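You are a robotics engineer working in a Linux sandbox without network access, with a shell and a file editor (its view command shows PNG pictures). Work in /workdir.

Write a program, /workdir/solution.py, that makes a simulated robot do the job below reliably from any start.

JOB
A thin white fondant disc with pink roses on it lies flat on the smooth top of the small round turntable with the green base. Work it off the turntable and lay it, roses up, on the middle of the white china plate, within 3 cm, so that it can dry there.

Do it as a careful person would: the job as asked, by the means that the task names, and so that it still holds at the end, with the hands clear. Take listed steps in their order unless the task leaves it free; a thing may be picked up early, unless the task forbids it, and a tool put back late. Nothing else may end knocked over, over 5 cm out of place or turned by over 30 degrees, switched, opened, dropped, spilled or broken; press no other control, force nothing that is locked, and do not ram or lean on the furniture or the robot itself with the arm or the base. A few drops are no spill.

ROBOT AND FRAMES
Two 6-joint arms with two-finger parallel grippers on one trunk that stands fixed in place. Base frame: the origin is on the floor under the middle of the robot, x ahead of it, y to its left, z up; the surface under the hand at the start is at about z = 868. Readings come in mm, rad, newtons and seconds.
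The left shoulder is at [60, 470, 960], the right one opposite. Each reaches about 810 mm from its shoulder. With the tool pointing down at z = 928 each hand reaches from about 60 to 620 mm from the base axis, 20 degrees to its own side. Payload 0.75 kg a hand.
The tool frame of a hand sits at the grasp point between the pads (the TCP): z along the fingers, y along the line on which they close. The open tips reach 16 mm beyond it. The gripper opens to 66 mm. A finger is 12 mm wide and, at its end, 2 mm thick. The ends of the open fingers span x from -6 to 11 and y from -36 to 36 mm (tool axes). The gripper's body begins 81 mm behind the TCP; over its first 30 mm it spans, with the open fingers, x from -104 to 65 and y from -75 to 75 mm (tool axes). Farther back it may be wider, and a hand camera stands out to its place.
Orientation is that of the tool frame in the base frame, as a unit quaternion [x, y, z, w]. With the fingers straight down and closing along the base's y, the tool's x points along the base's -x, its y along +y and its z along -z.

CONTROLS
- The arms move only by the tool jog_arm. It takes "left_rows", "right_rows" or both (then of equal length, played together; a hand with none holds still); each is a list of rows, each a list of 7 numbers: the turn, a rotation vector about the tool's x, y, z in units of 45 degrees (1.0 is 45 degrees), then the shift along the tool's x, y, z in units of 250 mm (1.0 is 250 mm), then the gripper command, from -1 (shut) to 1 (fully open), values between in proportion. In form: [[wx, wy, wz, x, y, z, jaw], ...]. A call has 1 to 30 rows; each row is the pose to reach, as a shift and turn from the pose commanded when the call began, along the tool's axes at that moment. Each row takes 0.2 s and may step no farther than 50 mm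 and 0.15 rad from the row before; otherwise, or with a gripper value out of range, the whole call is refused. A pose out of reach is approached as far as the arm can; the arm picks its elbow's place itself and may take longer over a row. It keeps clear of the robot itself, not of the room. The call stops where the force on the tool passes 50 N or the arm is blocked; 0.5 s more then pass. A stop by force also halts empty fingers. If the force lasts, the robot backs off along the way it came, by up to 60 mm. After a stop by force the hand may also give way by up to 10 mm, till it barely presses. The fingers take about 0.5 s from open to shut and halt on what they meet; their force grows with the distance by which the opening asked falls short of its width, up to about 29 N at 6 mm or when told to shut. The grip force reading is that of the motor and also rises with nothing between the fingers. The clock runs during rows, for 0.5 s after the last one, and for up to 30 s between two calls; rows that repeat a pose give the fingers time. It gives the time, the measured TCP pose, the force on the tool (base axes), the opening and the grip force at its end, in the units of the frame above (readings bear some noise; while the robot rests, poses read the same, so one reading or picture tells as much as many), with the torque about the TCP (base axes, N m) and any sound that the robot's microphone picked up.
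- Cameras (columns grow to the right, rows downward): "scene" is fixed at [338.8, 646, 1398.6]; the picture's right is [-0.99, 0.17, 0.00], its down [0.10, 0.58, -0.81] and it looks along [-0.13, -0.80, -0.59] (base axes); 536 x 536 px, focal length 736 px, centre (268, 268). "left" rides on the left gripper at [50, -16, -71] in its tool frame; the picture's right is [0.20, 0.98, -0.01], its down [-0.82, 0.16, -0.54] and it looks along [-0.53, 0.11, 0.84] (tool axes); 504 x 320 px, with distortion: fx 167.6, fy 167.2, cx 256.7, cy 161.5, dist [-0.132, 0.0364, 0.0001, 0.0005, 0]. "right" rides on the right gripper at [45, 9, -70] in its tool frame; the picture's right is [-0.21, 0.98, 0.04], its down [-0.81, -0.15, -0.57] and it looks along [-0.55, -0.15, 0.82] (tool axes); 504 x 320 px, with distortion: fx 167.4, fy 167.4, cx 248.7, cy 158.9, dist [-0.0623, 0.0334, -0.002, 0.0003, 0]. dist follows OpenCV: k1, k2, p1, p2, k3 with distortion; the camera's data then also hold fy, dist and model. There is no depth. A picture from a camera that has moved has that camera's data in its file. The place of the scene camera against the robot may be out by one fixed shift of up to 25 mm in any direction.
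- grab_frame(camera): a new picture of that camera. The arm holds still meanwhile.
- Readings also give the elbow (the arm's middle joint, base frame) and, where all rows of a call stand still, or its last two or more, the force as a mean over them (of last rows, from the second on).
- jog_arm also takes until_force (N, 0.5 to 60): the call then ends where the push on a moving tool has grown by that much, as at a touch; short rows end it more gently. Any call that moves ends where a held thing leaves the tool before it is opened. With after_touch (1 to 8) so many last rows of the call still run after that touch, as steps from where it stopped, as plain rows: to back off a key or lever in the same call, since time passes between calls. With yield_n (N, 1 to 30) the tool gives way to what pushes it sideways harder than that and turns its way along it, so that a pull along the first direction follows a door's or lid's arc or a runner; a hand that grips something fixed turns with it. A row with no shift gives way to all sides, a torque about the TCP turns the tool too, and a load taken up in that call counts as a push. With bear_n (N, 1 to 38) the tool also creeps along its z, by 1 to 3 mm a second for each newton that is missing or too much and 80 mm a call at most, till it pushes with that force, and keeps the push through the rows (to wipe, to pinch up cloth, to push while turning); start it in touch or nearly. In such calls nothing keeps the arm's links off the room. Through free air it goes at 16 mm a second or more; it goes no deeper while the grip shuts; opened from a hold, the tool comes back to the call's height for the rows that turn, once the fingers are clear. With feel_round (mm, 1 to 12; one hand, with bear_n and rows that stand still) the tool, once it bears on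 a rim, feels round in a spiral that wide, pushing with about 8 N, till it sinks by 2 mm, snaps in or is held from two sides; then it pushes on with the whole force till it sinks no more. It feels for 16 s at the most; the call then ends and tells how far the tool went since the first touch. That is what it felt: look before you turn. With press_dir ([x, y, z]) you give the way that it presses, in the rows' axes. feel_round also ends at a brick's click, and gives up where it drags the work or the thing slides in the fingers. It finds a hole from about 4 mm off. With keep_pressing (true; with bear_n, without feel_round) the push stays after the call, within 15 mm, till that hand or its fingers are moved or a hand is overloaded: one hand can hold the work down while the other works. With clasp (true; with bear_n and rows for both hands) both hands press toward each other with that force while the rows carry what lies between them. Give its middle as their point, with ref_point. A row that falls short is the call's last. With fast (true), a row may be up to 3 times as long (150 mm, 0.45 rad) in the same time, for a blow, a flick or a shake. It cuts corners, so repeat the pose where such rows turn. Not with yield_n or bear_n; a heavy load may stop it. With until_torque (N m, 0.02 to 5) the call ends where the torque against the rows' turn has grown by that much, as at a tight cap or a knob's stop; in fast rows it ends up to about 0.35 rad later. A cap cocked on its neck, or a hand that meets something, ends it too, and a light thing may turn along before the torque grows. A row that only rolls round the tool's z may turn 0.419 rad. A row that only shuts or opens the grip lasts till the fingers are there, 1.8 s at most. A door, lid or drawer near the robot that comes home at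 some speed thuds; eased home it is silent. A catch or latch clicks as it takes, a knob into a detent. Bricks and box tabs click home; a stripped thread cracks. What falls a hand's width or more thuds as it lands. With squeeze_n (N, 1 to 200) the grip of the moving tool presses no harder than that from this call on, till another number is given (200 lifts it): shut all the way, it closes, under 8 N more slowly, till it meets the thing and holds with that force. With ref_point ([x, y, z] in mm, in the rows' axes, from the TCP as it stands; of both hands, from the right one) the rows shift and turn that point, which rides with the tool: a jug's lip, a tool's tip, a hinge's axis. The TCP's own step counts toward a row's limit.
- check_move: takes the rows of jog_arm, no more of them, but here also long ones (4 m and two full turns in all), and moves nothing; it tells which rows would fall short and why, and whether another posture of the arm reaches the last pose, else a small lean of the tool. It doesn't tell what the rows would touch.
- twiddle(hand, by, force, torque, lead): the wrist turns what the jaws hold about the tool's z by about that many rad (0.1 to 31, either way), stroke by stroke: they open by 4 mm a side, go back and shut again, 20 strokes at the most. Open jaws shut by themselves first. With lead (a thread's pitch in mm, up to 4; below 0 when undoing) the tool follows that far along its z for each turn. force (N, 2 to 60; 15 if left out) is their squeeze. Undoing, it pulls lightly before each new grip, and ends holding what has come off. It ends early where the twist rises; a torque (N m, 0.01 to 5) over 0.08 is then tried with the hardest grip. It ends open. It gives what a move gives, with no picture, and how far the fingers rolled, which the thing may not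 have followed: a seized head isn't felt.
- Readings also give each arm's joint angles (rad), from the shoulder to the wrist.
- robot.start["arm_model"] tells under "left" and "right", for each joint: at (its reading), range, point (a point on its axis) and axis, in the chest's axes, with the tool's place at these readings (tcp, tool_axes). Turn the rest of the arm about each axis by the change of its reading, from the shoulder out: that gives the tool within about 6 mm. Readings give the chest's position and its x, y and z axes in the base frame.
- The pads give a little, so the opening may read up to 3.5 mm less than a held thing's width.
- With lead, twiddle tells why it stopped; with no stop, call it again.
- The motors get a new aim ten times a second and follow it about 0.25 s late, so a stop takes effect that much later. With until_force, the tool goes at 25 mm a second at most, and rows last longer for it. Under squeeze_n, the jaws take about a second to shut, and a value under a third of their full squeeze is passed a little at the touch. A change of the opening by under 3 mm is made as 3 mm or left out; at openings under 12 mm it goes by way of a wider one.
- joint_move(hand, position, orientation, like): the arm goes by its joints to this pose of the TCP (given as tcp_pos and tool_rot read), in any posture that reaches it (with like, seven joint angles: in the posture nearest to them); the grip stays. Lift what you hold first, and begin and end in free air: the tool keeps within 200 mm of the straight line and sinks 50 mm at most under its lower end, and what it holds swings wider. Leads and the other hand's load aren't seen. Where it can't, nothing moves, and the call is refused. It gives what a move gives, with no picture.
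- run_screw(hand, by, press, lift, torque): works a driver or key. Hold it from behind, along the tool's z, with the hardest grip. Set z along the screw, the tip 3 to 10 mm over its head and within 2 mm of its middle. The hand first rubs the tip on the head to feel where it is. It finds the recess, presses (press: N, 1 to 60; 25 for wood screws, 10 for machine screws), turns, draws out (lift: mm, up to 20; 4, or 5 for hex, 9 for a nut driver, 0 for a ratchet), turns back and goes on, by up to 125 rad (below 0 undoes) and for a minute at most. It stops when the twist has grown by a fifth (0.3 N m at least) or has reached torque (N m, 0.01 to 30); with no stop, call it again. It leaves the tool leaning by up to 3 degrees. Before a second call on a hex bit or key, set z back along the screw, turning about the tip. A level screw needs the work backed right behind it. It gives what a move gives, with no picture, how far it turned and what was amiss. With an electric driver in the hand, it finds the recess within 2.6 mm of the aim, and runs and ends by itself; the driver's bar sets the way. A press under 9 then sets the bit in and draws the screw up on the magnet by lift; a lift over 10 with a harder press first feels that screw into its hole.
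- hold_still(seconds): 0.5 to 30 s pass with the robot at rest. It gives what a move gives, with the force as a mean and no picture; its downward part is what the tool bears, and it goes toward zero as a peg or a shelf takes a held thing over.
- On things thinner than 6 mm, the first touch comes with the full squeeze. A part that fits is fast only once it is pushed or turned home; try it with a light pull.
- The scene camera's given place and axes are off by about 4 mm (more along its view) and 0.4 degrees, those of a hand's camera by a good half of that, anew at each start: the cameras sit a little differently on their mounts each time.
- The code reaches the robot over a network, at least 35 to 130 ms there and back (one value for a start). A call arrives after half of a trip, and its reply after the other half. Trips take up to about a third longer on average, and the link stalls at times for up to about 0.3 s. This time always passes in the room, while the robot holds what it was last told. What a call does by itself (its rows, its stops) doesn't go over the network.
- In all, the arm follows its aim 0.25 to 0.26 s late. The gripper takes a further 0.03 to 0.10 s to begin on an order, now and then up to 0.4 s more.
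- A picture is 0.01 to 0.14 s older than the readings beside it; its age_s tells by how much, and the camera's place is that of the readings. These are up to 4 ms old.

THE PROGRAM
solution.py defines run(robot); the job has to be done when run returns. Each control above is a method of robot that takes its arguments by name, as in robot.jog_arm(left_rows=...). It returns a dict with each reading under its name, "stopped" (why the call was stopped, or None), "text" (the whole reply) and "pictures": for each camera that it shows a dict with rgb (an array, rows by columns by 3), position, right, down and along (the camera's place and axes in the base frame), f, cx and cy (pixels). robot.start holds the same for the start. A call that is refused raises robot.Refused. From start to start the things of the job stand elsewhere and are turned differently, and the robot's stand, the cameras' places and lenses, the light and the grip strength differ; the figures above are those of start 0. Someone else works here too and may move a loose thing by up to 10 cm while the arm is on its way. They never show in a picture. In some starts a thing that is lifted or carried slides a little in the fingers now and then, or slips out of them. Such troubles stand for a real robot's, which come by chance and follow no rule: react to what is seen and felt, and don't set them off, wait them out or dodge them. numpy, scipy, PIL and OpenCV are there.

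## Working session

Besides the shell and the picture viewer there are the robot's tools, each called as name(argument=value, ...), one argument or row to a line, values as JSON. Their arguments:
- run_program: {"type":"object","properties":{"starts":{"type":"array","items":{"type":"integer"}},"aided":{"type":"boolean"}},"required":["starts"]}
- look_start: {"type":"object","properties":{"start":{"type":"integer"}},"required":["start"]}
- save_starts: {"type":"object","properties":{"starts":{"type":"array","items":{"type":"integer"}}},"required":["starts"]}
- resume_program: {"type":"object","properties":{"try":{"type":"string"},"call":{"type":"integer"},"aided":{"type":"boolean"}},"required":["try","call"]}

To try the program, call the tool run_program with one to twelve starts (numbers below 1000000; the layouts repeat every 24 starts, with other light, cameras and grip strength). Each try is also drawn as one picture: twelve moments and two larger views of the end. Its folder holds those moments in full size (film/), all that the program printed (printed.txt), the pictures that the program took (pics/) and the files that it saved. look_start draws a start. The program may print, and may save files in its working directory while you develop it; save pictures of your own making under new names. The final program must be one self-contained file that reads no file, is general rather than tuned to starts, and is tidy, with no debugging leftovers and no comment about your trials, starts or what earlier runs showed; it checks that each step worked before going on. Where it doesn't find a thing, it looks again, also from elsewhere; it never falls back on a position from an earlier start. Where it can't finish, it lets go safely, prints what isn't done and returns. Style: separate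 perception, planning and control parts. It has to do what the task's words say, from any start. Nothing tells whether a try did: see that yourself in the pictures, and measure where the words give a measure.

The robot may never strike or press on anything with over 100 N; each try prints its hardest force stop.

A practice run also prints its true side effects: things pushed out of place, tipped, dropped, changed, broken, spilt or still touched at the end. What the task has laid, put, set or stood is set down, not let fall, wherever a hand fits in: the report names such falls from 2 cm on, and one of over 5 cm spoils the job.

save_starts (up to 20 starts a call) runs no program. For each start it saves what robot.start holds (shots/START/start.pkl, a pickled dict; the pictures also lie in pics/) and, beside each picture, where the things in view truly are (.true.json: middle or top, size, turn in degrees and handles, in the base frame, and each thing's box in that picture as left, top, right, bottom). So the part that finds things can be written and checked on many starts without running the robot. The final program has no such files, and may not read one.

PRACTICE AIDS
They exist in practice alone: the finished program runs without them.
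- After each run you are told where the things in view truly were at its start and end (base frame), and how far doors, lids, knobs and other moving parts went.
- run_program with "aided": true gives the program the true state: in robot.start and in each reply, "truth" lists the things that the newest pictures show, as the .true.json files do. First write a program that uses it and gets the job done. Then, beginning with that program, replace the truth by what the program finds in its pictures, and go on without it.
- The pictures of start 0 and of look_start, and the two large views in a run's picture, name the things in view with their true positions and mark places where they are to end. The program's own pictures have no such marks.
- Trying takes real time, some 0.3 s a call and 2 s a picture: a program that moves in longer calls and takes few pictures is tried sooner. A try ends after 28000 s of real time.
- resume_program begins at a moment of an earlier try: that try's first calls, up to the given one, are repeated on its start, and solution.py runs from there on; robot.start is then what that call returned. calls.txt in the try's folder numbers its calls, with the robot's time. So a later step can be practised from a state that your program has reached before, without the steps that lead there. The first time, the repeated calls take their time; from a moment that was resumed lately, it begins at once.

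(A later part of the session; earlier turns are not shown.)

```bash
cd /workdir && cat src/40_ctl.py src/50_job.py
```

```text
# ---------------------------------------------------------------------------
# Control
# ---------------------------------------------------------------------------

class Setback(Exception):
    """A step did not work; the job takes a fresh look and goes on from there."""


class OutOfReach(Setback):
    """The working arm cannot do a step; the other one may."""


class Mismatch(Setback):
    """What is seen or felt does not agree with the survey."""


class Arm:
    """One arm, moved along paths of joint angles.

    A joint comes to rest short of its aim by its slack, and under it by its sag; both grow with its
    load. They are learnt from every move, as is the offset of the aim that the motors hold.
    """

    SAG = np.array([0, 17, 12, 0, 0, 0]) / 1000
    SLACK, SLACK_PER_LOAD = np.array([2.8, 8, 3, 2, 4, 3.5]) / 1000, 0.011
    OFFSET_SPREAD = np.array([3, 3, 4, 0.008, 0.008, 0.008])

    def __init__(self, robot, side):
        self.robot, self.side = robot, side
        self.linkage = Linkage(robot.start, side)
        self.belief = Belief(sag=(self.SAG, [0.003] * 6), slack=(self.SLACK, 0.6 * self.SLACK),
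                             offset=(0, self.OFFSET_SPREAD))
        self._read(robot.start)
        self.aim, self.wanted_gap = self.angles - 0.6 * self._lags(self.angles, 0), FULL_GAP

    def _read(self, reply):
        axes = Rotation.from_quat(reply[self.side + "_tool_rot"]).as_matrix()
        pose = Pose(reply[self.side + "_tcp_pos"] + axes @ TIPS, axes)
        rounded = np.array(reply[self.side + "_joint angles"])[self.linkage.joints]
        exact = self.linkage.angles_for(pose, rounded)
        self.angles = rounded if exact is None else exact
        self.gap = reply[self.side + "_finger_gap"]

    def grip(self, gap, **options):
        """Open or shut the fingers to that gap, with the arm at rest."""
        self.wanted_gap = gap
        self._jog([self.aim] * 3, **options)

    def follow(self, path, learn=True):
        """Pass through the joint angles of the path; raises Setback if the arm is stopped."""
        stations, ways = [self.angles], []
        for angles in path:
            moves = np.abs(angles - stations[-1]) > 0.0008
            ways.append(np.sign(angles - stations[-1]) * moves)
            stations.append(np.where(moves, angles, stations[-1]))
        last_way = np.zeros(len(self.angles))
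        for way in ways:
            last_way = np.where(way, way, last_way)
        aims, way = [], last_way
        for station, next_way in zip(stations[::-1], [last_way] + ways[::-1]):
            way = np.where(next_way, next_way, way)
            aims.insert(0, np.where(way, station - self._lags(station, way), self.aim))
        self._jog(aims)
        if learn:
            self._learn(last_way * (last_way * (self.angles - stations[0]) > 0.002))

    def try_to_reach(self, pose):
        """Go straight to a pose, as read, in free air; tells whether the arm got there."""
        with contextlib.suppress(Setback):
            self.follow(straight_path(self.linkage, pose, self.angles, 30))
            return True
        return False

    def draw_back(self):
        """Take the hand out of the way and of the view."""
        pose = idle_pose(self.linkage)
        if not self.try_to_reach(pose):
            self.try_to_reach(pose._replace(axes=self.linkage.pose(self.angles).axes))

    def swing(self, angles):
        """Go by the joints to these angles, into another posture."""
        pose, like = self.linkage.pose(angles), np.zeros(7)
        like[self.linkage.joints] = angles
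        self._call(self.robot.joint_move, angles, hand=self.side, position=tcp_of(pose).tolist(),
                   orientation=Rotation.from_matrix(pose.axes).as_quat().tolist(), like=like.tolist())
        self.belief.forget("offset", 0.3 * self.OFFSET_SPREAD)

    def _lags(self, angles, ways):
        """How far the joints rest from their aims after they have turned these ways."""
        loads = self.linkage.loads(angles)
        slacks = self.belief["slack"] + self.SLACK_PER_LOAD * np.abs(loads)
        return self.belief["sag"] * loads - ways * slacks

    def _learn(self, ways):
        """Learn from where the joints that have turned these ways have come to rest."""
        _, points, hinges = self.linkage.forward(self.aim)
        slopes = np.hstack([np.cross(hinges, self.linkage.hand.place - points), hinges]).T

        def aim():
            return self.aim + np.linalg.solve(slopes, self.belief["offset"])

        self.belief.loosen("offset", 0.11 * self.OFFSET_SPREAD)
        self.belief.loosen("slack", 0.0004)
        self.belief.fit(lambda: ways * (aim() + self._lags(self.angles, ways) - self.angles) / 0.0022)
        self.aim = aim()
        self.belief["offset"][:] = 0

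    def _jog(self, aims, **options):
        steps = [self.aim]
        for aim in aims:
            distance, angle = separation(self.linkage.pose(steps[-1]), self.linkage.pose(aim))
            steps.extend(np.linspace(steps[-1], aim, 2 + int(max(distance / 44, angle / 0.13)))[1:])
        for first in range(1, len(steps), 30):
            part, origin = steps[first:first + 30], self.linkage.pose(self.aim)
            rows = [[*(turn_vector(origin.axes.T @ pose.axes) / (np.pi / 4)).tolist(),
                     *(origin.axes.T @ (tcp_of(pose) - tcp_of(origin)) / 250).tolist(),
                     2 * self.wanted_gap / FULL_GAP - 1] for pose in map(self.linkage.pose, part)]
            self._call(self.robot.jog_arm, part[-1], **{self.side + "_rows": rows}, **options)

    def _call(self, control, aim, **arguments):
        try:
            reply = control(**arguments)
        except self.robot.Refused as refusal:
            raise Setback(f"a move of the {self.side} arm was refused: {refusal}") from refusal
        self._read(reply)
        self.aim = aim
        strayed = separation(self.linkage.pose(aim), self.linkage.pose(self.angles))[0] > 45
        if reply["stopped"] or strayed or "out of reach" in reply["text"]:
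            self.aim = self.angles - self._lags(self.angles, 0)
            self.belief.forget("offset", 3 * self.OFFSET_SPREAD)
            if reply["stopped"]:
                raise Mismatch(f"the {self.side} arm met something")
            raise Setback(f"the {self.side} arm fell short of its aim")


def tcp_of(pose):
    return pose.place - pose.axes @ TIPS


def straight_path(model, end, angles, step):
    """Joint angles along the straight way to a pose, in steps that shorten at its end.

    model, a Linkage or a Survey, tells which pose goes with which angles.
    """
    start = model.pose(angles)
    distance, angle = separation(start, end)
    count = int(np.pi / 2 * max(distance, 250 * angle) / step) + 1
    path = []
    for share in np.sin(np.pi / 2 * np.arange(1, count + 1) / count):
        angles = model.angles_for(between(start, end, share), angles)
        if angles is None:
            raise Setback("a pose is out of the arm's reach")
        path.append(angles)
    return path


# ---------------------------------------------------------------------------
# The job
# ---------------------------------------------------------------------------

STEPS, MISMATCHES = 20, 2   # at most
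SQUEEZE = 6.0               # N
CENTRED = 26.0              # the disc is left where it lies if it is this near the plate's middle

Sighting = namedtuple("Sighting", "by_hand by_either")   # the names of the things seen


class Job:
    def __init__(self, robot):
        self.robot = robot
        self.arms = [Arm(robot, side) for side in ("left", "right")]
        self.arm = self.survey = self.grasp = None
        self.chosen_for = None   # the rest of the disc for which the arm was chosen
        self.felt = None         # the rest whose height its fingertips have felt
        self.hover = RAKE_HOVER
        self.tried = []          # the grasps used so far, for taking and for laying

    def do(self):
        """Work till the disc lies on the plate's middle; raises Setback if that fails."""
        self.find_things()
        setbacks = []
        for _ in range(STEPS):
            try:
                if self.next_step():
                    return
            except Setback as setback:
                print("Setback:", setback)
                setbacks.append(setback)
                self.back_off()
                if sum(isinstance(each, Mismatch) for each in setbacks) > MISMATCHES:
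                    break
                self.recover(setback, stuck=list(map(str, setbacks[-3:])) == 3 * [str(setback)])
        self.let_go()
        raise Setback("the disc is not on the middle of the plate")

    def recover(self, setback, stuck):
        """Change arms if this one does not get on, or survey anew if the survey seems wrong."""
        if stuck or isinstance(setback, OutOfReach):
            self.let_go()
            self.use_arm(self.other(self.arm))
        elif isinstance(setback, Mismatch) and not self.holds():
            self.arm.draw_back()
            with contextlib.suppress(Setback):
                if self.survey.rest == "top":
                    self.find_things()

    def next_step(self):
        """Do what the disc's place calls for; tells whether it lies where it should."""
        survey = self.survey
        if self.holds():
            self.lay("plate")
            return False
        self.find_disc()
        if survey.rest == "plate" and length(survey.seat) < CENTRED:
            return True
        if survey.rest == "table":
            raise Setback("the disc lies on the table")
        self.choose_arm()
        self.come_near()
        if survey.rest == "plate":
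            self.rake(lambda: survey.plate)
        else:
            self.bring_to_rim()
            self.take()
        return False

    # Looking and moving

    def picture(self, camera):
        return Picture(self.robot.grab_frame(camera=camera)["pictures"][camera])

    def look(self, fingers=False):
        """Bring the survey up to date; tells what was seen."""
        by_scene = self.survey.see_from_scene(self.picture("scene"))
        picture = self.picture(self.arm.side)
        if fingers:
            self.survey.see_fingers(picture, self.arm.angles, self.arm.gap)
        by_hand = self.survey.see_from_hand(picture, self.arm.angles)
        return Sighting(by_hand, by_hand | by_scene)

    def glance(self, within=7):
        """Look, and make sure that the disc, if it shows, is in its place."""
        expected, sighting = self.survey.disc, self.look()
        if length(level(self.survey.disc - expected)) > within:
            raise Setback("the disc is not where it was expected")
        return sighting

    def watch(self, within=7):
        """As glance, but the disc has to show, and the hand's camera has to see where it is."""
        sighting = self.glance(within)
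        if "disc" not in sighting.by_either or not sighting.by_hand & {"disc", self.survey.rest}:
            raise Setback("the cameras have lost sight of the disc")

    def check_seat(self):
        if not self.survey.sure_of_seat:
            raise Setback("no picture has shown how far the disc is from the rim")

    @property
    def hand(self):
        return self.survey.pose(self.arm.angles)

    def tip_height(self):
        return self.survey.hover(fingertips(self.hand, self.arm.gap))

    def move(self, pose, step=28):
        """Go straight to a true pose, by at most step mm in a row."""
        self.arm.follow(straight_path(self.survey, pose, self.arm.angles, step))

    def shift(self, vector, step=28):
        self.move(self.hand._replace(place=self.hand.place + vector), step)

    def reach(self, pose, bend=1):
        """Go to a true pose in free air, with the wrist bent to that side."""
        if bend * self.arm.angles[4] < 0:
            angles = plan_swing(self.survey, pose, self.arm.angles)
            if angles is None:
                raise Setback("the wrist has no room to bend over")
            self.arm.swing(angles)
        self.move(pose)

    def back_off(self):
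        """Draw the fingers out along their length and raise them, as far as the arm can."""
        clear = self.survey.height("top") + 65
        with contextlib.suppress(Setback):
            if self.hand.place[2] < clear - 25:
                self.shift(-30 * self.hand.axes[:, 2], 10)
        with contextlib.suppress(Setback):
            if self.hand.place[2] < clear - 5:
                self.shift((clear - self.hand.place[2]) * UP, 15)

    # Finding

    def find_things(self):
        """Find the disc, the turntable and the plate in a picture that bears out their rims."""
        height = min(arm.linkage.hand.place[2] for arm in self.arms) - 130
        for arm, picture in self.overviews():
            sight = first_sight(picture, height)
            if sight is None:
                continue
            survey = Survey(sight)
            if arm:
                survey.use_arm(arm.linkage, arm.angles)
                survey.see_from_hand(picture, arm.angles)
            else:
                survey.see_from_scene(picture)
            if survey.sure_of_seat and survey.support["plate"] >= WELL_SEEN:
                self.survey, self.arm, self.chosen_for, self.felt = survey, arm, None, None
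                self.choose_arm()
                return
        raise Setback("the disc, the turntable and the plate were not all found")

    def overviews(self):
        """Pictures of the workplace from one place after another, each with the arm that took it."""
        yield None, self.picture("scene")
        for arm in self.arms:
            arm.draw_back()
        for arm in 2 * self.arms:
            yield None, self.picture("scene")
            for pose in overview_poses(arm.linkage):
                if arm.try_to_reach(pose):
                    yield arm, self.picture(arm.side)
            arm.draw_back()

    def choose_arm(self):
        """Work with the arm nearest to the disc, each time that it is found on another rest."""
        nearest = min(self.arms, key=lambda arm: length(arm.linkage.shoulder - self.survey.disc))
        if self.chosen_for != self.survey.rest and nearest is not self.arm:
            self.use_arm(nearest)
        self.chosen_for = self.survey.rest

    def other(self, arm):
        return self.arms[1 - self.arms.index(arm)]

    def use_arm(self, arm):
        self.arm, self.felt, self.hover = arm, None, RAKE_HOVER
        self.survey.use_arm(arm.linkage, arm.angles)
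        self.other(arm).draw_back()

    def look_around(self, spot, distance):
        """Look at a spot from one side after another; yields what is seen from each."""
        for facing in np.radians([180, 135, 225]):
            pose = plan_view(self.survey, spot, distance, self.arm.angles, facing)
            if pose is not None:
                self.reach(pose)
                yield self.look(fingers=True)

    def find_disc(self):
        """Look for the disc from where the hand is, then from over the turntable and the plate."""
        survey = self.survey
        spots = survey.disc, (survey.top + survey.plate) / 2, survey.plate
        sightings = itertools.chain([self.look()], *(self.look_around(spot, 160) for spot in spots))
        if not any("disc" in sighting.by_either and survey.sure_of_seat for sighting in sightings):
            raise Mismatch("the disc and what it lies on are not to be seen")

    def come_near(self):
        """Bring the hand down over the disc, no farther at a time than its camera bears out."""
        if self.arm.gap < 20:
            self.arm.grip(FULL_GAP)
        for distance in (100, 50) if self.survey.hand_placed else (160, 100, 50):
            sightings = self.look_around(self.survey.disc, distance)
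            if not any("disc" in sighting.by_hand for sighting in sightings):
                raise OutOfReach("the hand's camera gets no view of the disc")

    # Raking

    def bring_to_rim(self):
        """Rake the disc till it overhangs where this hand, or else the other one, can take it."""
        survey, angles = self.survey, self.arm.angles
        overhangs = survey.overhang > BITE + 3
        if overhangs and plan_grasp(survey, angles, raked=True)[0] < 8:
            return
        grasp = plan_grasp(survey, angles, raked=False)[1]
        if grasp is None and overhangs:
            raise OutOfReach("the turntable's rim and the plate are not both in reach")
        from_other = heading_of(survey.top - self.other(self.arm).linkage.shoulder)
        heading = grasp.heading if grasp else from_other / 2
        spins = free_spin(survey, rim_spot(survey, heading)) > MOST_SPIN
        if spins and plan_raking(survey, survey.top, angles) is not None:
            self.rake(lambda: survey.top)
        self.rake(lambda: rim_spot(survey, heading))

    def rake(self, goal):
        """Slide the disc by its edge to goal(), with two fingertips that clear what it lies on."""
        survey = self.survey
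        way, distance = unit(level(goal() - survey.disc)), rake_distance(survey)
        axes = plan_raking(survey, goal(), self.arm.angles)
        if axes is None:
            raise OutOfReach("the disc's far side is out of reach")

        def behind(height):
            return hovering(survey, survey.disc - (distance + RUN_UP) * way, axes, height)

        self.check_seat()
        self.arm.grip(rake_gap(survey))
        if self.felt != survey.rest:
            self.feel_ground(behind(0).place, axes)
        for height, step in ((22, 24), (9, 12), (self.hover, 4)):
            self.move(behind(height), step)
            self.watch()
        trim = 0.0
        for number in range(15):
            push = plan_stroke(survey, goal(), way, 13 if number else 2)
            if push is None:
                break
            self.stroke(push, distance * way, axes, self.hover + trim)
            trim = np.clip(0.7 * (self.hover + trim - self.tip_height()), -1.3, 1.3)
        self.shift(-6 * way + 4 * UP, 5)
        self.shift(55 * UP)

    def stroke(self, push, lead, axes, height):
        """Push the disc, whose middle lies by lead ahead of the fingertips, and see that it slid."""
        survey = self.survey
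        aim = survey.disc + push
        self.move(hovering(survey, aim - lead, axes, height), 5)
        survey.note_push(push)
        self.watch(within=20)
        slip = level(survey.disc - lead - self.hand.place)
        if slip @ unit(lead) < -6 or (aim - survey.disc) @ unit(push) > 2 + 0.6 * length(push):
            self.hover = max(self.hover - 0.4, 0)
            raise Setback("the disc did not go along with the fingertips")
        if length(slip) > 6:
            raise Setback("the disc has strayed from the fingertips")

    def feel_ground(self, near, axes):
        """Lower the fingertips beside the disc till they stand, to learn their true height."""
        survey = self.survey
        for height in (24, 8):
            near = plan_feeling(survey, axes, near, self.arm.angles)
            if near is None:
                raise OutOfReach("no spot beside the disc is in reach")
            self.move(hovering(survey, near, axes, height), height)
            self.glance()
        start, heights = self.hand, [self.tip_height()]
        stations = [survey.angles_for(Pose(start.place - (heights[0] + depth) * UP, start.axes),
                                      self.arm.angles) for depth in (2.5, 6, 9.5, 13)]
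        for angles in itertools.takewhile(lambda station: station is not None, stations):
            self.arm.follow([angles], learn=False)
            self.glance()
            heights.append(self.tip_height())
            if heights[-2] - heights[-1] < 0.7:
                survey.note_touch(self.arm.angles, self.arm.gap)
                self.felt = survey.rest
                self.shift(20 * UP, 10)
                return
        raise Setback("the fingertips did not come to stand beside the disc")

    # Taking and laying

    def take(self):
        """Take the overhanging disc by its faces and lift it."""
        survey = self.survey
        self.watch()
        grasp = plan_grasp(survey, self.arm.angles, raked=True, tried=self.tried)[1]
        if grasp is None or survey.overhang < BITE:
            raise Setback("the disc does not overhang where the hand can take it")
        self.tried.append(grasp)
        self.reach(taking_poses(survey, grasp, survey.disc)["high"], grasp.bend)
        self.arm.grip(TAKE_GAP)
        self.watch()
        for name, step in (("above", 20), ("before", 12), ("under", 6)):
            self.check_seat()
            self.move(taking_poses(survey, grasp, survey.disc)[name], step)
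            self.glance()
        poses = taking_poses(survey, grasp, survey.disc)
        self.move(poses["tilted"], 5)
        survey.held, self.grasp = True, grasp
        self.arm.grip(0, squeeze_n=SQUEEZE)
        self.check_hold()
        self.move(poses["lifted"], 8)

    def holds(self):
        self.survey.held = self.survey.held and 0.5 < self.arm.gap < 2 * DISC_THICKNESS
        return self.survey.held

    def check_hold(self):
        if not self.holds():
            raise Setback("the disc is not between the fingers")

    def lay(self, rest):
        """Carry the disc to that rest, land its far edge there and let the near edge down."""
        survey, tried = self.survey, self.tried
        self.look()
        for name, step in (("high", 24), ("above", 12), ("landed", 5)):
            if name != "landed":
                grasp = plan_laying(survey, self.grasp, rest, self.arm.angles, tried)[1]
            if grasp is None:
                raise OutOfReach(f"the {rest} is out of reach")
            self.tried = tried + [grasp]
            planned = laying_poses(survey, grasp, rest)[name]
            self.move(planned, step)
            self.check_hold()
            seen = self.look().by_either
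            poses = laying_poses(survey, grasp, rest)
            if rest not in seen or separation(planned, poses[name])[0] > 8:
                raise Setback(f"the {rest} is not where it was expected")
        self.arm.grip(LOOSE_GAP)
        for name, step in (("steep", 12), ("rolling", 18), ("rolled", 18), ("out", 5), ("away", 15)):
            self.move(poses[name], step)

    def let_go(self):
        """Put a disc that is still held back on the turntable, or else down where the hand is."""
        with contextlib.suppress(Setback):
            if self.holds():
                self.lay("top")
        with contextlib.suppress(Setback):
            if self.holds():
                edge = self.hand.place + (2 * self.survey.disc_radius - BITE) * self.hand.axes[:, 2]
                self.shift((self.survey.height(self.survey.rest_under(edge)) + 2 - edge[2]) * UP, 5)
                self.arm.grip(LOOSE_GAP)
        self.back_off()


def run(robot):
    try:
        Job(robot).do()
        print("The disc lies on the middle of the plate.")
    except Setback as setback:
        print("Not done:", setback)
```

run_program(
  starts=[131,133,137,115,108,35],
)

```text
start 131: the program ran to its end; ended at 129 s after 117 calls; force stops 0; side effects: none; picture: runs/023_start131/film.png
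truly, at the start (base frame, mm): pink rose topper middle [475.0, -79.0, 823.0], turned 1.0 degrees; side plate middle [427.0, 159.0, 788.0], turned 19.0 degrees; turntable plate middle [501.0, -48.0, 816.0], turned to 0.0 degrees (shut 0.0, open 360.0); icing turntable middle [501.0, -48.0, 795.0], turned -84.0 degrees; washing-up liquid middle [679.0, -50.0, 880.0], turned -121.0 degrees; part-painted topper middle [623.0, 205.0, 781.0], turned -122.0 degrees; green liner brush middle [702.0, -136.0, 782.0], turned -171.0 degrees
truly, at the end (base frame, mm): pink rose topper middle [430.0, 161.0, 786.0], turned 23.0 degrees; side plate middle [427.0, 159.0, 788.0], turned 19.0 degrees; turntable plate middle [501.0, -48.0, 816.0], turned to -16.0 degrees (shut 0.0, open 360.0); icing turntable middle [501.0, -48.0, 795.0], turned -84.0 degrees; part-painted topper middle [623.0, 205.0, 781.0], turned -122.0 degrees; washing-up liquid middle [679.0, -50.0, 880.0], turned -121.0 degrees; purple paintbrush middle [703.0, 109.0, 782.0], turned -50.0 degrees; plain topper middle [760.0, 123.0, 781.0], turned -125.0 degrees; green liner brush middle [702.0, -136.0, 782.0], turned -171.0 degrees; paint palette middle [729.0, 303.0, 785.0], turned -75.0 degrees; orange wash brush middle [712.0, -178.0, 782.0], turned -175.0 degrees; gold dust pan middle [808.0, 41.0, 784.0], turned -81.0 degrees
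truly, parts that move: turntable plate turns from 0 (shut) to 360 (open) degrees: 0 at the start, -16 to 4.5 on the way, -16 at the end
Setback: the disc did not go along with the fingertips
The disc lies on the middle of the plate.

start 133: the program ran to its end; ended at 107 s after 107 calls; force stops 0; side effects: none; picture: runs/023_start133/film.png
truly, at the start (base frame, mm): pink rose topper middle [426.0, -156.0, 815.0], turned -108.0 degrees; side plate middle [443.0, 61.0, 779.0], turned 112.0 degrees; turntable plate middle [450.0, -174.0, 809.0], turned to 0.0 degrees (shut 0.0, open 360.0); icing turntable middle [450.0, -174.0, 787.0], turned -84.0 degrees; washing-up liquid middle [653.0, -169.0, 870.0], turned 160.0 degrees; green liner brush middle [646.0, -261.0, 774.0], turned -171.0 degrees; part-painted topper middle [614.0, 78.0, 772.0], turned -68.0 degrees; orange wash brush middle [656.0, -302.0, 774.0], turned -175.0 degrees; pink dusting brush middle [665.0, -343.0, 774.0], turned -179.0 degrees; paint palette middle [657.0, 186.0, 777.0], turned -93.0 degrees; purple paintbrush middle [648.0, -22.0, 774.0], turned -51.0 degrees; plain topper middle [684.0, 44.0, 772.0], turned -36.0 degrees
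truly, at the end (base frame, mm): pink rose topper middle [452.0, 62.0, 778.0], turned -92.0 degrees; side plate middle [443.0, 61.0, 779.0], turned 112.0 degrees; turntable plate middle [451.0, -174.0, 809.0], turned to 4.4 degrees (shut 0.0, open 360.0); icing turntable middle [451.0, -174.0, 787.0], turned -84.0 degrees; part-painted topper middle [614.0, 78.0, 772.0], turned -68.0 degrees; purple paintbrush middle [648.0, -22.0, 774.0], turned -51.0 degrees; plain topper middle [684.0, 44.0, 772.0], turned -36.0 degrees; washing-up liquid middle [653.0, -169.0, 870.0], turned 160.0 degrees; paint palette middle [657.0, 186.0, 777.0], turned -93.0 degrees; pink lid middle [764.0, 33.0, 800.0], turned -107.0 degrees; gel colour pot middle [764.0, 33.0, 786.0], turned -107.0 degrees; green liner brush middle [646.0, -261.0, 774.0], turned -171.0 degrees; gold dust pan middle [745.0, -114.0, 776.0], turned -92.0 degrees; green lid middle [795.0, -25.0, 800.0], turned -69.0 degrees; gel colour pot middle [795.0, -25.0, 786.0], turned -69.0 degrees; orange wash brush middle [656.0, -302.0, 774.0], turned -175.0 degrees
truly, parts that move: turntable plate turns from 0 (shut) to 360 (open) degrees: 0 at the start, 0 to 5.2 on the way, 4.4 at the end
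Setback: the disc is not where it was expected
The disc lies on the middle of the plate.

start 137: the program ran to its end; ended at 112 s after 114 calls; force stops 0; side effects: none; picture: runs/023_start137/film.png
truly, at the start (base frame, mm): pink rose topper middle [420.0, -88.0, 931.0], turned -168.0 degrees; side plate middle [359.0, 132.0, 889.0], turned -7.0 degrees; turntable plate middle [405.0, -72.0, 923.0], turned to 0.0 degrees (shut 0.0, open 360.0); icing turntable middle [405.0, -72.0, 898.0], turned -84.0 degrees; green liner brush middle [607.0, -163.0, 882.0], turned -171.0 degrees; part-painted topper middle [557.0, 197.0, 881.0], turned -87.0 degrees; orange wash brush middle [616.0, -205.0, 882.0], turned -175.0 degrees; pink dusting brush middle [626.0, -248.0, 882.0], turned -179.0 degrees; purple paintbrush middle [611.0, 84.0, 882.0], turned -51.0 degrees; plain topper middle [661.0, 142.0, 881.0], turned -119.0 degrees; paint palette middle [655.0, 318.0, 886.0], turned -127.0 degrees; cupcake middle [599.0, -431.0, 908.0]; fondant lump middle [534.0, 496.0, 889.0]
truly, at the end (base frame, mm): pink rose topper middle [361.0, 133.0, 887.0], turned -137.0 degrees; side plate middle [359.0, 132.0, 889.0], turned -7.0 degrees; turntable plate middle [405.0, -72.0, 923.0], turned to 1.9 degrees (shut 0.0, open 360.0); icing turntable middle [405.0, -72.0, 898.0], turned -84.0 degrees; part-painted topper middle [557.0, 197.0, 881.0], turned -87.0 degrees; purple paintbrush middle [611.0, 84.0, 882.0], turned -51.0 degrees; plain topper middle [661.0, 142.0, 881.0], turned -119.0 degrees; orange wash brush middle [616.0, -205.0, 882.0], turned -175.0 degrees; paint palette middle [655.0, 318.0, 886.0], turned -127.0 degrees
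truly, parts that move: turntable plate turns from 0 (shut) to 360 (open) degrees: 0 at the start, 0 to 2.8 on the way, 1.9 at the end
The disc lies on the middle of the plate.

start 115: the program ran to its end; ended at 92 s after 90 calls; force stops 0; side effects: none; picture: runs/023_start115/film.png
truly, at the start (base frame, mm): pink rose topper middle [382.0, -118.0, 899.0], turned -108.0 degrees; side plate middle [361.0, 101.0, 857.0], turned 98.0 degrees; turntable plate middle [384.0, -118.0, 891.0], turned to -0.0 degrees (shut 0.0, open 360.0); icing turntable middle [384.0, -118.0, 866.0], turned -91.0 degrees; part-painted topper middle [540.0, 125.0, 849.0], turned -140.0 degrees; purple paintbrush middle [605.0, 10.0, 850.0], turned -58.0 degrees; green liner brush middle [571.0, -231.0, 850.0], turned -178.0 degrees; orange wash brush middle [575.0, -274.0, 850.0], turned 178.0 degrees; plain topper middle [651.0, 38.0, 849.0], turned -72.0 degrees; paint palette middle [671.0, 212.0, 854.0], turned -101.0 degrees; pink dusting brush middle [580.0, -317.0, 850.0], turned 174.0 degrees; fondant lump middle [580.0, 425.0, 857.0]; gold dust pan middle [673.0, -146.0, 854.0], turned -77.0 degrees
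truly, at the end (base frame, mm): pink rose topper middle [362.0, 103.0, 855.0], turned -89.0 degrees; side plate middle [361.0, 101.0, 857.0], turned 98.0 degrees; turntable plate middle [384.0, -118.0, 891.0], turned to 4.4 degrees (shut 0.0, open 360.0); icing turntable middle [384.0, -118.0, 866.0], turned -91.0 degrees; part-painted topper middle [540.0, 125.0, 849.0], turned -140.0 degrees; purple paintbrush middle [605.0, 10.0, 850.0], turned -58.0 degrees; plain topper middle [651.0, 38.0, 849.0], turned -72.0 degrees; paint palette middle [671.0, 212.0, 854.0], turned -101.0 degrees; gold dust pan middle [673.0, -146.0, 854.0], turned -77.0 degrees; orange wash brush middle [575.0, -274.0, 850.0], turned 178.0 degrees
truly, parts that move: turntable plate turns from 0 (shut) to 360 (open) degrees: -0 at the start, -0 to 4.4 on the way, 4.4 at the end
The disc lies on the middle of the plate.

start 108: the program ran to its end; ended at 101 s after 93 calls; force stops 0; side effects: none; picture: runs/023_start108/film.png
truly, at the start (base frame, mm): pink rose topper middle [422.0, -118.0, 826.0], turned 109.0 degrees; side plate middle [357.0, 107.0, 790.0], turned 145.0 degrees; turntable plate middle [393.0, -130.0, 819.0], turned to 0.0 degrees (shut 0.0, open 360.0); icing turntable middle [393.0, -130.0, 798.0], turned -91.0 degrees; part-painted topper middle [566.0, 110.0, 783.0], turned -114.0 degrees; plain topper middle [626.0, 51.0, 783.0], turned -87.0 degrees; purple paintbrush middle [609.0, -3.0, 785.0], turned -58.0 degrees; paint palette middle [679.0, 185.0, 788.0], turned -91.0 degrees; green liner brush middle [577.0, -241.0, 785.0], turned -178.0 degrees; orange wash brush middle [582.0, -283.0, 785.0], turned 178.0 degrees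; stick dish middle [689.0, 339.0, 785.0], turned -73.0 degrees; pink lid middle [737.0, 39.0, 812.0], turned -64.0 degrees; pink dusting brush middle [587.0, -325.0, 785.0], turned 174.0 degrees; gel colour pot middle [737.0, 39.0, 798.0], turned -64.0 degrees; green lid middle [733.0, -35.0, 812.0], turned -127.0 degrees; gel colour pot middle [733.0, -35.0, 798.0], turned -127.0 degrees
truly, at the end (base frame, mm): pink rose topper middle [360.0, 105.0, 789.0], turned 177.0 degrees; side plate middle [357.0, 107.0, 790.0], turned 145.0 degrees; turntable plate middle [393.0, -130.0, 819.0], turned to 2.6 degrees (shut 0.0, open 360.0); icing turntable middle [393.0, -130.0, 798.0], turned -91.0 degrees; part-painted topper middle [566.0, 110.0, 783.0], turned -114.0 degrees; purple paintbrush middle [609.0, -3.0, 785.0], turned -58.0 degrees; plain topper middle [626.0, 51.0, 783.0], turned -87.0 degrees; paint palette middle [679.0, 185.0, 788.0], turned -91.0 degrees; green liner brush middle [577.0, -241.0, 785.0], turned -178.0 degrees; pink lid middle [737.0, 39.0, 812.0], turned -64.0 degrees; gel colour pot middle [737.0, 39.0, 798.0], turned -64.0 degrees; gold dust pan middle [693.0, -125.0, 787.0], turned -100.0 degrees; green lid middle [733.0, -35.0, 812.0], turned -127.0 degrees
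truly, parts that move: turntable plate turns from 0 (shut) to 360 (open) degrees: 0 at the start, 0 to 6.4 on the way, 2.6 at the end
The disc lies on the middle of the plate.

start 35: the program ran to its end; ended at 95 s after 85 calls; force stops 0; side effects: none; picture: runs/023_start35/film.png
truly, at the start (base frame, mm): pink rose topper middle [475.0, -79.0, 823.0], turned 1.0 degrees; side plate middle [427.0, 159.0, 788.0], turned 19.0 degrees; turntable plate middle [501.0, -48.0, 816.0], turned to 0.0 degrees (shut 0.0, open 360.0); icing turntable middle [501.0, -48.0, 795.0], turned -84.0 degrees; part-painted topper middle [623.0, 205.0, 781.0], turned -122.0 degrees; washing-up liquid middle [679.0, -50.0, 880.0], turned -121.0 degrees; purple paintbrush middle [703.0, 109.0, 782.0], turned -50.0 degrees; paint palette middle [729.0, 303.0, 785.0], turned -75.0 degrees; plain topper middle [760.0, 123.0, 781.0], turned -125.0 degrees
truly, at the end (base frame, mm): pink rose topper middle [433.0, 165.0, 786.0], turned 23.0 degrees; side plate middle [427.0, 159.0, 788.0], turned 19.0 degrees; turntable plate middle [501.0, -48.0, 816.0], turned to -15.5 degrees (shut 0.0, open 360.0); icing turntable middle [501.0, -48.0, 795.0], turned -84.0 degrees; part-painted topper middle [623.0, 205.0, 781.0], turned -122.0 degrees; washing-up liquid middle [679.0, -50.0, 880.0], turned -121.0 degrees; purple paintbrush middle [703.0, 109.0, 782.0], turned -50.0 degrees; plain topper middle [760.0, 123.0, 781.0], turned -125.0 degrees; green liner brush middle [702.0, -136.0, 782.0], turned -171.0 degrees; paint palette middle [729.0, 303.0, 785.0], turned -75.0 degrees; orange wash brush middle [712.0, -178.0, 782.0], turned -175.0 degrees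; gold dust pan middle [808.0, 41.0, 784.0], turned -81.0 degrees; pink lid middle [821.0, 201.0, 809.0], turned -71.0 degrees; gel colour pot middle [821.0, 201.0, 795.0], turned -71.0 degrees
truly, parts that move: turntable plate turns from 0 (shut) to 360 (open) degrees: 0 at the start, -15.5 to 2.9 on the way, -15.5 at the end
The disc lies on the middle of the plate.
```

```bash
cd /workdir && cp -r src /tmp/src_023 && cat src/10_perc.py
```

```text
# ---------------------------------------------------------------------------
# Perception
# ---------------------------------------------------------------------------

Marks = namedtuple("Marks", "numbers pixels noise")
NO_MARKS = Marks(np.zeros(0, int), np.zeros((0, 2)), 1.0)


class Picture:
    """A picture, its lens, and the best known place and axes of its camera."""

    def __init__(self, data):
        self.rgb = np.asarray(data["rgb"], np.float32)
        self.place = np.array(data["position"], float)
        self.axes = Rotation.from_matrix(
            np.column_stack([data["right"], data["down"], data["along"]])).as_matrix()
        self.focal = np.array([data["f"], data.get("fy") or data["f"]], float)
        self.middle = np.array([data["cx"], data["cy"]], float)
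        dist = data.get("dist")
        self.dist = np.zeros(5) if dist is None else np.array(dist, float)
        self.size = np.array(self.rgb.shape[1::-1])

    def lens(self, points):
        """Pixels of points given in the camera's axes."""
        depth = np.maximum(points[..., 2], 0.2 * length(points))
        x, y = points[..., 0] / depth, points[..., 1] / depth
        k1, k2, p1, p2, k3 = self.dist
        r2 = x * x + y * y
        gain = 1 + r2 * (k1 + r2 * (k2 + r2 * k3))
        return np.stack([x * gain + 2 * p1 * x * y + p2 * (r2 + 2 * x * x),
                         y * gain + p1 * (r2 + 2 * y * y) + 2 * p2 * x * y],
                        -1) * self.focal + self.middle

    def project(self, points):
        return self.lens((points - self.place) @ self.axes)

    def shows(self, points, margin=1.0):
        """Which points lie within the picture's frame."""
        seen = (points - self.place) @ self.axes
        pixels = self.lens(seen)
        inside = np.all((pixels >= margin) & (pixels <= self.size - 1 - margin), -1)
        return inside & (seen[..., 2] > 0.48 * length(seen))

    def rays(self, pixels):
        matrix = np.array([[self.focal[0], 0, self.middle[0]],
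                           [0, self.focal[1], self.middle[1]], [0, 0, 1]])
        flat = cv2.undistortPointsIter(np.array(pixels, float).reshape(-1, 1, 2), matrix,
                                       self.dist, None, None, (3, 40, 1e-6)).reshape(-1, 2)
        return unit(np.column_stack([flat, np.ones(len(flat))])) @ self.axes.T

    def on_level(self, pixels, height):
        """Where the rays through pixels meet the level plane at that height."""
        rays = self.rays(pixels)
        return self.place + rays * ((height - self.place[2]) / np.minimum(rays[:, 2:], -1e-3))

    def sample(self, pixels, image=None):
        pixels = np.asarray(pixels, np.float32)
        return cv2.remap(self.rgb if image is None else image, pixels[..., 0], pixels[..., 1],
                         cv2.INTER_LINEAR, borderMode=cv2.BORDER_REPLICATE)


def pinkness(rgb):
    """Red over green, against the picture's colour cast: roses high, leaves below zero."""
    ratio = np.log((rgb[..., 0] + 25) / (rgb[..., 1] + 25))
    light = rgb.mean(-1)
    return ratio - np.median(ratio[light >= np.percentile(light, 75)])


def pink_blobs(picture, height, radii):
    """Middles of the roundish pink patches on white, as they would lie at that height.

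    Only patches whose radius would be within radii count; the pinkest come first.
    """
    pink = cv2.GaussianBlur(pinkness(picture.rgb), (0, 0), 0.6)
    ring = circle(np.zeros(3), 1.0, np.linspace(0, 2 * np.pi, 12, endpoint=False))
    blobs = []
    for threshold in (0.3, 0.16, 0.08):
        outlines, _ = cv2.findContours((pink > threshold).astype(np.uint8),
                                       cv2.RETR_LIST, cv2.CHAIN_APPROX_NONE)
        for outline in outlines:
            if not 4 <= len(outline) <= 400 or cv2.contourArea(outline, True) > 0:
                continue
            corners = outline[:, 0, None] + 0.5 * np.array([[1, 0], [-1, 0], [0, 1], [0, -1]])
            hull = cv2.convexHull(corners.reshape(-1, 2).astype(np.float32))[:, 0]
            moments = cv2.moments(picture.on_level(hull, height)[:, :2].astype(np.float32))
            area = moments["m00"]
            radius = np.sqrt(area / np.pi)
            if (not radii[0] < radius < radii[1]
                    or (moments["mu20"] + moments["mu02"]) * 2 * np.pi > 1.5 * area ** 2):
                continue
            middle = np.array([moments["m10"] / area, moments["m01"] / area, height])
            if any(length(middle - other) < reach for _, other, reach in blobs):
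                continue
            pixels = picture.project(middle + radius * np.array([0.5 * ring, 1.6 * ring]))
            inner, outer = np.median(picture.sample(pixels, pink), 1)
            inner_green, outer_green = np.median(picture.sample(pixels)[..., 1], 1)
            if inner - outer > 0.08 and outer_green > max(1.08 * inner_green, 35):
                blobs.append((inner - outer, middle, radius))
    blobs.sort(key=lambda blob: -blob[0])
    return np.reshape([middle for _, middle, _ in blobs[:25]], (-1, 3))


def disc_axes(radius, yaw):
    """The two axes, a radius long, of a level disc's painted face."""
    return radius * np.array([along(yaw), along(yaw + np.pi / 2)])


def find_disc(picture, height, radii, expected=None):
    """Search the picture for the roses of a level disc whose face is at that height.

    Returns (middle, radius, yaw) of the best match with a radius within radii, or None.
    A match that agrees with expected, (middle, yaw), needs less to show for itself.
    """
    blobs = pink_blobs(picture, height, ROSE_RADIUS * np.array([0.45 * radii[0], 2 * radii[1]]))
    spots = blobs[:, 0] + 1j * blobs[:, 1]
    roses = ROSES[:, 0] + 1j * ROSES[:, 1]
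    matches = set()
    for a, b in itertools.combinations(range(len(spots)), 2):
        if abs(spots[a] - spots[b]) > 1.4 * radii[1]:
            continue
        for i, j in itertools.permutations(range(len(roses)), 2):
            factor = (spots[a] - spots[b]) / (roses[i] - roses[j])
            if radii[0] <= abs(factor) <= radii[1]:
                misses = np.abs((spots[a] + factor * (roses - roses[i]))[:, None] - spots)
                hit = np.flatnonzero(misses.min(1) < 0.17 * abs(factor))
                matches.add((tuple(hit), tuple(misses.argmin(1)[hit])))
    best, best_score = None, 3.3
    for hit, partners in sorted(matches, key=lambda match: (-len(match[0]), match[1]))[:60]:
        factor, middle = np.polyfit(roses[list(hit)], spots[list(partners)], 1)
        middle = np.array([middle.real, middle.imag, height])
        score = pattern_score(picture, middle, disc_axes(abs(factor), np.angle(factor)))
        score = min(score, len(hit) + 0.6)
        if expected and abs(wrapped(np.angle(factor) - expected[1])) < 0.35:
            score += 1.6 if length(middle - expected[0]) < 15 else 0.8
        if score > best_score:
            best, best_score = (middle, abs(factor), np.angle(factor)), score
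    return best


class Face:
    """The disc's painted face as a picture shows it, drawn flat, with its white as 1."""

    def __init__(self, picture, middle, axes, cells):
        steps = np.linspace(-1, 1, cells)
        self.grid = np.stack(np.meshgrid(steps, steps), -1)
        self.cell_area = (steps[1] - steps[0]) ** 2
        points = middle + self.grid @ axes
        self.to_mark = length(self.grid[None] - MARKS[:, None, None])
        self.shown = picture.shows(points)
        leafless = (self.to_mark[5:].min(0) > 0.17) & (length(self.grid) < 0.92)
        self.blank = leafless & (self.to_mark[:5].min(0) > 1.4 * ROSE_RADIUS)
        rgb = picture.sample(picture.project(points))
        whites = rgb[self.blank & self.shown]
        if len(whites) < 10:
            whites = np.full((1, 3), 255.0)
        light = whites.mean(1)
        self.white = np.median(whites[light >= 0.7 * np.percentile(light, 90)], 0) + 1
        rgb = (rgb / self.white).astype(np.float32)
        dark = rgb.max(-1) < np.where(self.blank, 0.5, 0.35)
        self.hidden = ~self.shown | (dark & leafless & (rgb[..., 0] - rgb[..., 1] < 0.1))
        self.clear = ~ndimage.binary_dilation(self.hidden, iterations=cells // 13)
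        weight = (self.blank & self.clear).astype(np.float32)
        shade = ((cv2.GaussianBlur(rgb * weight[..., None], (0, 0), cells / 14) + 0.01)
                 / (cv2.GaussianBlur(weight, (0, 0), cells / 14)[..., None] + 0.01))
        self.rgb = rgb / shade
        self.pink = self.rgb[..., 0] - self.rgb[..., 1]
        self.green = 1 - self.rgb[..., ::2].mean(-1) - 3 * np.maximum(self.pink - 0.1, 0)


def pattern_score(picture, middle, axes):
    """About how many roses with their leaves show where a disc so placed would have them."""
    face = Face(picture, middle, axes, 40)
    blank = face.clear & face.blank
    if blank.sum() < 60 or face.white.mean() < 35:
        return 0.0
    least_pink = 0.012 + 4 * np.abs(face.pink[blank]).mean()
    least_green = 0.03 + 4 * np.abs(face.green[blank]).mean()
    score = -6 * least_pink
    for rose, leaf in zip(face.to_mark[:5] < ROSE_RADIUS, face.to_mark[5:] < 0.09):
        if face.clear[rose].mean() < 0.5 or face.rgb[rose][:, 0].mean() < 0.4:
            continue
        score += 0.6 * np.clip(face.pink[rose & face.clear].mean() / least_pink - 1, -2, 1)
        if face.clear[leaf].all():
            score += 0.5 * np.clip(face.green[leaf].max() / least_green - 1, -1, 1)
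    return score


def measure_marks(picture, middle, axes):
    """The roses and leaves that show whole, near where a rough match of the disc has them.

    If they are too few, the roses of that match stand in for them.
    """
    face = Face(picture, middle, axes, 130)
    numbers, places = [], []
    for number, distance in enumerate(face.to_mark):
        is_rose = number < len(ROSES)
        reach, area = (0.28, np.pi * ROSE_RADIUS ** 2) if is_rose else (0.18, 0.015)
        outline = picture.project(middle + (MARKS[number] + [[0, 0], [0.1, 0], [0, 0.1]]) @ axes)
        sharpness = np.linalg.svd(outline[1:] - outline[0], compute_uv=False)[1]
        strength = face.pink if is_rose else face.green
        peak = np.percentile(strength[distance < 0.6 * reach], 80 if is_rose else 90)
        if peak < (0.08 if is_rose else 0.25) or sharpness < (0.6 if is_rose else 2.5):
            continue
        labels, count = ndimage.label((strength > 0.45 * peak) & (distance < reach))
        patch = labels == 1 + np.argmax(np.bincount(labels.ravel(), minlength=count + 1)[1:])
        if face.hidden[ndimage.binary_dilation(patch, iterations=3)].any():
            continue
        moments = cv2.moments(cv2.convexHull(face.grid[patch].astype(np.float32)))
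        if not 0.35 * area < moments["m00"] < 2.0 * area:
            continue
        numbers.append(number)
        places.append([moments["m10"] / moments["m00"], moments["m01"] / moments["m00"]])
    if len(numbers) < 3:
        return Marks(np.arange(len(ROSES)), picture.project(middle + ROSES @ axes), 1.5)
    return Marks(np.array(numbers), picture.project(middle + np.array(places) @ axes), 0.5)


def measure_rim(picture, centre, radius, angles, window, darkest, line=False):
    """Look across a circle's image, within window pixels, for a step in colour or a dark line.

    Places with anything darker than that share of the white are left out.
    Returns the angles at which one shows, its pixels there, and the outward normals.
    """
    points = circle(centre, radius, angles)
    shown = picture.shows(points, margin=window + 3)
    angles, pixels = angles[shown], picture.project(points[shown])
    if not len(angles):
        return angles, pixels, pixels
    tangents = unit(picture.project(circle(centre, radius, angles + 0.01)) - pixels)
    normals = np.column_stack([-tangents[:, 1], tangents[:, 0]])
    offsets = np.arange(-window - 3, window + 3.01, 0.25)
    profiles = picture.sample(pixels[:, None] + offsets[:, None] * normals[:, None])
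    light = profiles.mean(-1)
    white = np.percentile(light[:, :8].mean(1), 80) + 1
    if line:
        response = ndimage.gaussian_filter1d(light - light.mean(1, keepdims=True), 4, axis=1, order=2) * 16
        floor = 0.006 * white
    else:
        response = length(ndimage.gaussian_filter1d(profiles, 3, axis=1, order=1)) * 4 / np.sqrt(3)
        floor = 0.02 * white
    response = response[:, 12:-12]
    best = response.argmax(1)
    good = ((response.max(1) > floor) & (best > 0) & (best < response.shape[1] - 1)
            & (light.min(1) > darkest * white) & (light[:, :8].mean(1) > 0.6 * white))
    found = pixels + offsets[12 + best][:, None] * normals
    return angles[good], found[good], normals[good]


def find_round(picture, near, within, radii, wall=0.0, avoid=None):
    """Search for a plain, light, round thing with its rim at the height of near.

    Its middle lies within that distance of near, and off the circle avoid, (middle, radius).
    wall is the height of a rim whose lower edge is the outline on the camera's side.
    Returns (middle, radius) or None.
    """
    cell = 2.5
    half = int((within + radii[1] + 20) / cell)
    steps = cell * np.arange(-half, half + 1)
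    points = near + np.stack([*np.meshgrid(steps, steps), np.zeros((len(steps),) * 2)], -1)
    shown = picture.shows(points, margin=2)
    flat = np.log(cv2.GaussianBlur(picture.sample(picture.project(points)), (0, 0), 0.9) + 10)
    light = flat.mean(-1)
    if shown.sum() < 100:
        return None
    lit = shown & (light > np.percentile(light[shown], 90) - 0.9)
    slopes = np.stack(np.gradient(flat, axis=(1, 0)), -1) * shown[..., None, None]
    steepness = np.sqrt((slopes ** 2).sum(-1).mean(-1))
    plain = (lit & (steepness < 0.012)).astype(np.float32)
    angles = np.linspace(0, 2 * np.pi, 48, endpoint=False)
    edges = []
    for angle in angles[:24]:
        across = np.sqrt(((slopes @ along(angle)[:2]) ** 2).mean(-1))
        edges.append((across / (across + 0.02) * (across / (steepness + 1e-9)) ** 8)
                     .astype(np.float32))
    span = int(within / cell)
    middles = points[half - span:half + span + 1, half - span:half + span + 1]
    to_camera = level(picture.place - near) / (picture.place[2] - near[2])

    def shifted(image, offset):
        column, row = half + np.clip(np.rint(offset[:2] / cell).astype(int), span - half, half - span)
        return image[row - span:row + span + 1, column - span:column + span + 1]

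    sizes = np.arange(radii[0], radii[1] + 1e-6, 2.0)
    rim, inside = np.zeros((2, len(sizes), *middles.shape[:2]), np.float32)
    for size, radius in enumerate(sizes):
        for k, way in enumerate(circle(np.zeros(3), 1.0, angles)):
            rim[size] += shifted(edges[k % 24], way * (radius + wall * max(0, way @ to_camera)))
            inside[size] += shifted(plain, way * radius * (0.2, 0.44, 0.69)[k % 3])
    score = rim / len(angles) * np.minimum(1, 0.15 + inside / len(angles))
    score[:, length(middles - near) > within] = 0
    if avoid is not None:
        score[length((middles - avoid[0])[..., :2]) < 0.85 * (avoid[1] + sizes[:, None, None])] = 0
    if score.max() < 0.25:
        return None
    rough = middles[np.unravel_index(score.argmax(), score.shape)[1:]]
    rim[:, length(middles - rough) > 8] = 0
    size, row, column = np.unravel_index(rim.argmax(), rim.shape)
    return middles[row, column], sizes[size]


def measure_finger(picture, edges):
    """Find a dark finger's outline near where its edges, pairs of points, are expected.

    Returns which of the points along them show, their pixels, and the edges' normals there.
    """
    pixels = picture.project(edges)
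    ways = unit(pixels[:, -1] - pixels[:, 0])
    normals = np.repeat(np.column_stack([-ways[:, 1], ways[:, 0]]), edges.shape[1], 0)
    pixels = pixels.reshape(-1, 2)
    normals *= np.sign(((pixels - pixels.mean(0)) * normals).sum(1, keepdims=True))
    light = picture.rgb.mean(-1)
    shifts = np.array(list(itertools.product(np.arange(-16, 17), repeat=2)))
    outside, inside = (picture.sample(pixels + shifts[:, None] + side * normals, light)
                       for side in (1.5, -1.5))
    contrast = np.minimum((outside - inside) / (outside + inside + 10), 0.3)
    pixels = pixels + shifts[contrast.sum(1).argmax()]
    offsets = np.arange(-5, 5.01, 0.125)
    profiles = picture.sample(pixels[:, None] + offsets[:, None] * normals[:, None], light)
    found = offsets[ndimage.gaussian_filter1d(profiles, 5, axis=1, order=1).argmax(1)]
    good = (np.abs(found) < 2.5) & (profiles[:, -12] > 1.4 * profiles[:, 12:40].min(1) + 5)
    return good, (pixels + found[:, None] * normals)[good], normals[good]
```

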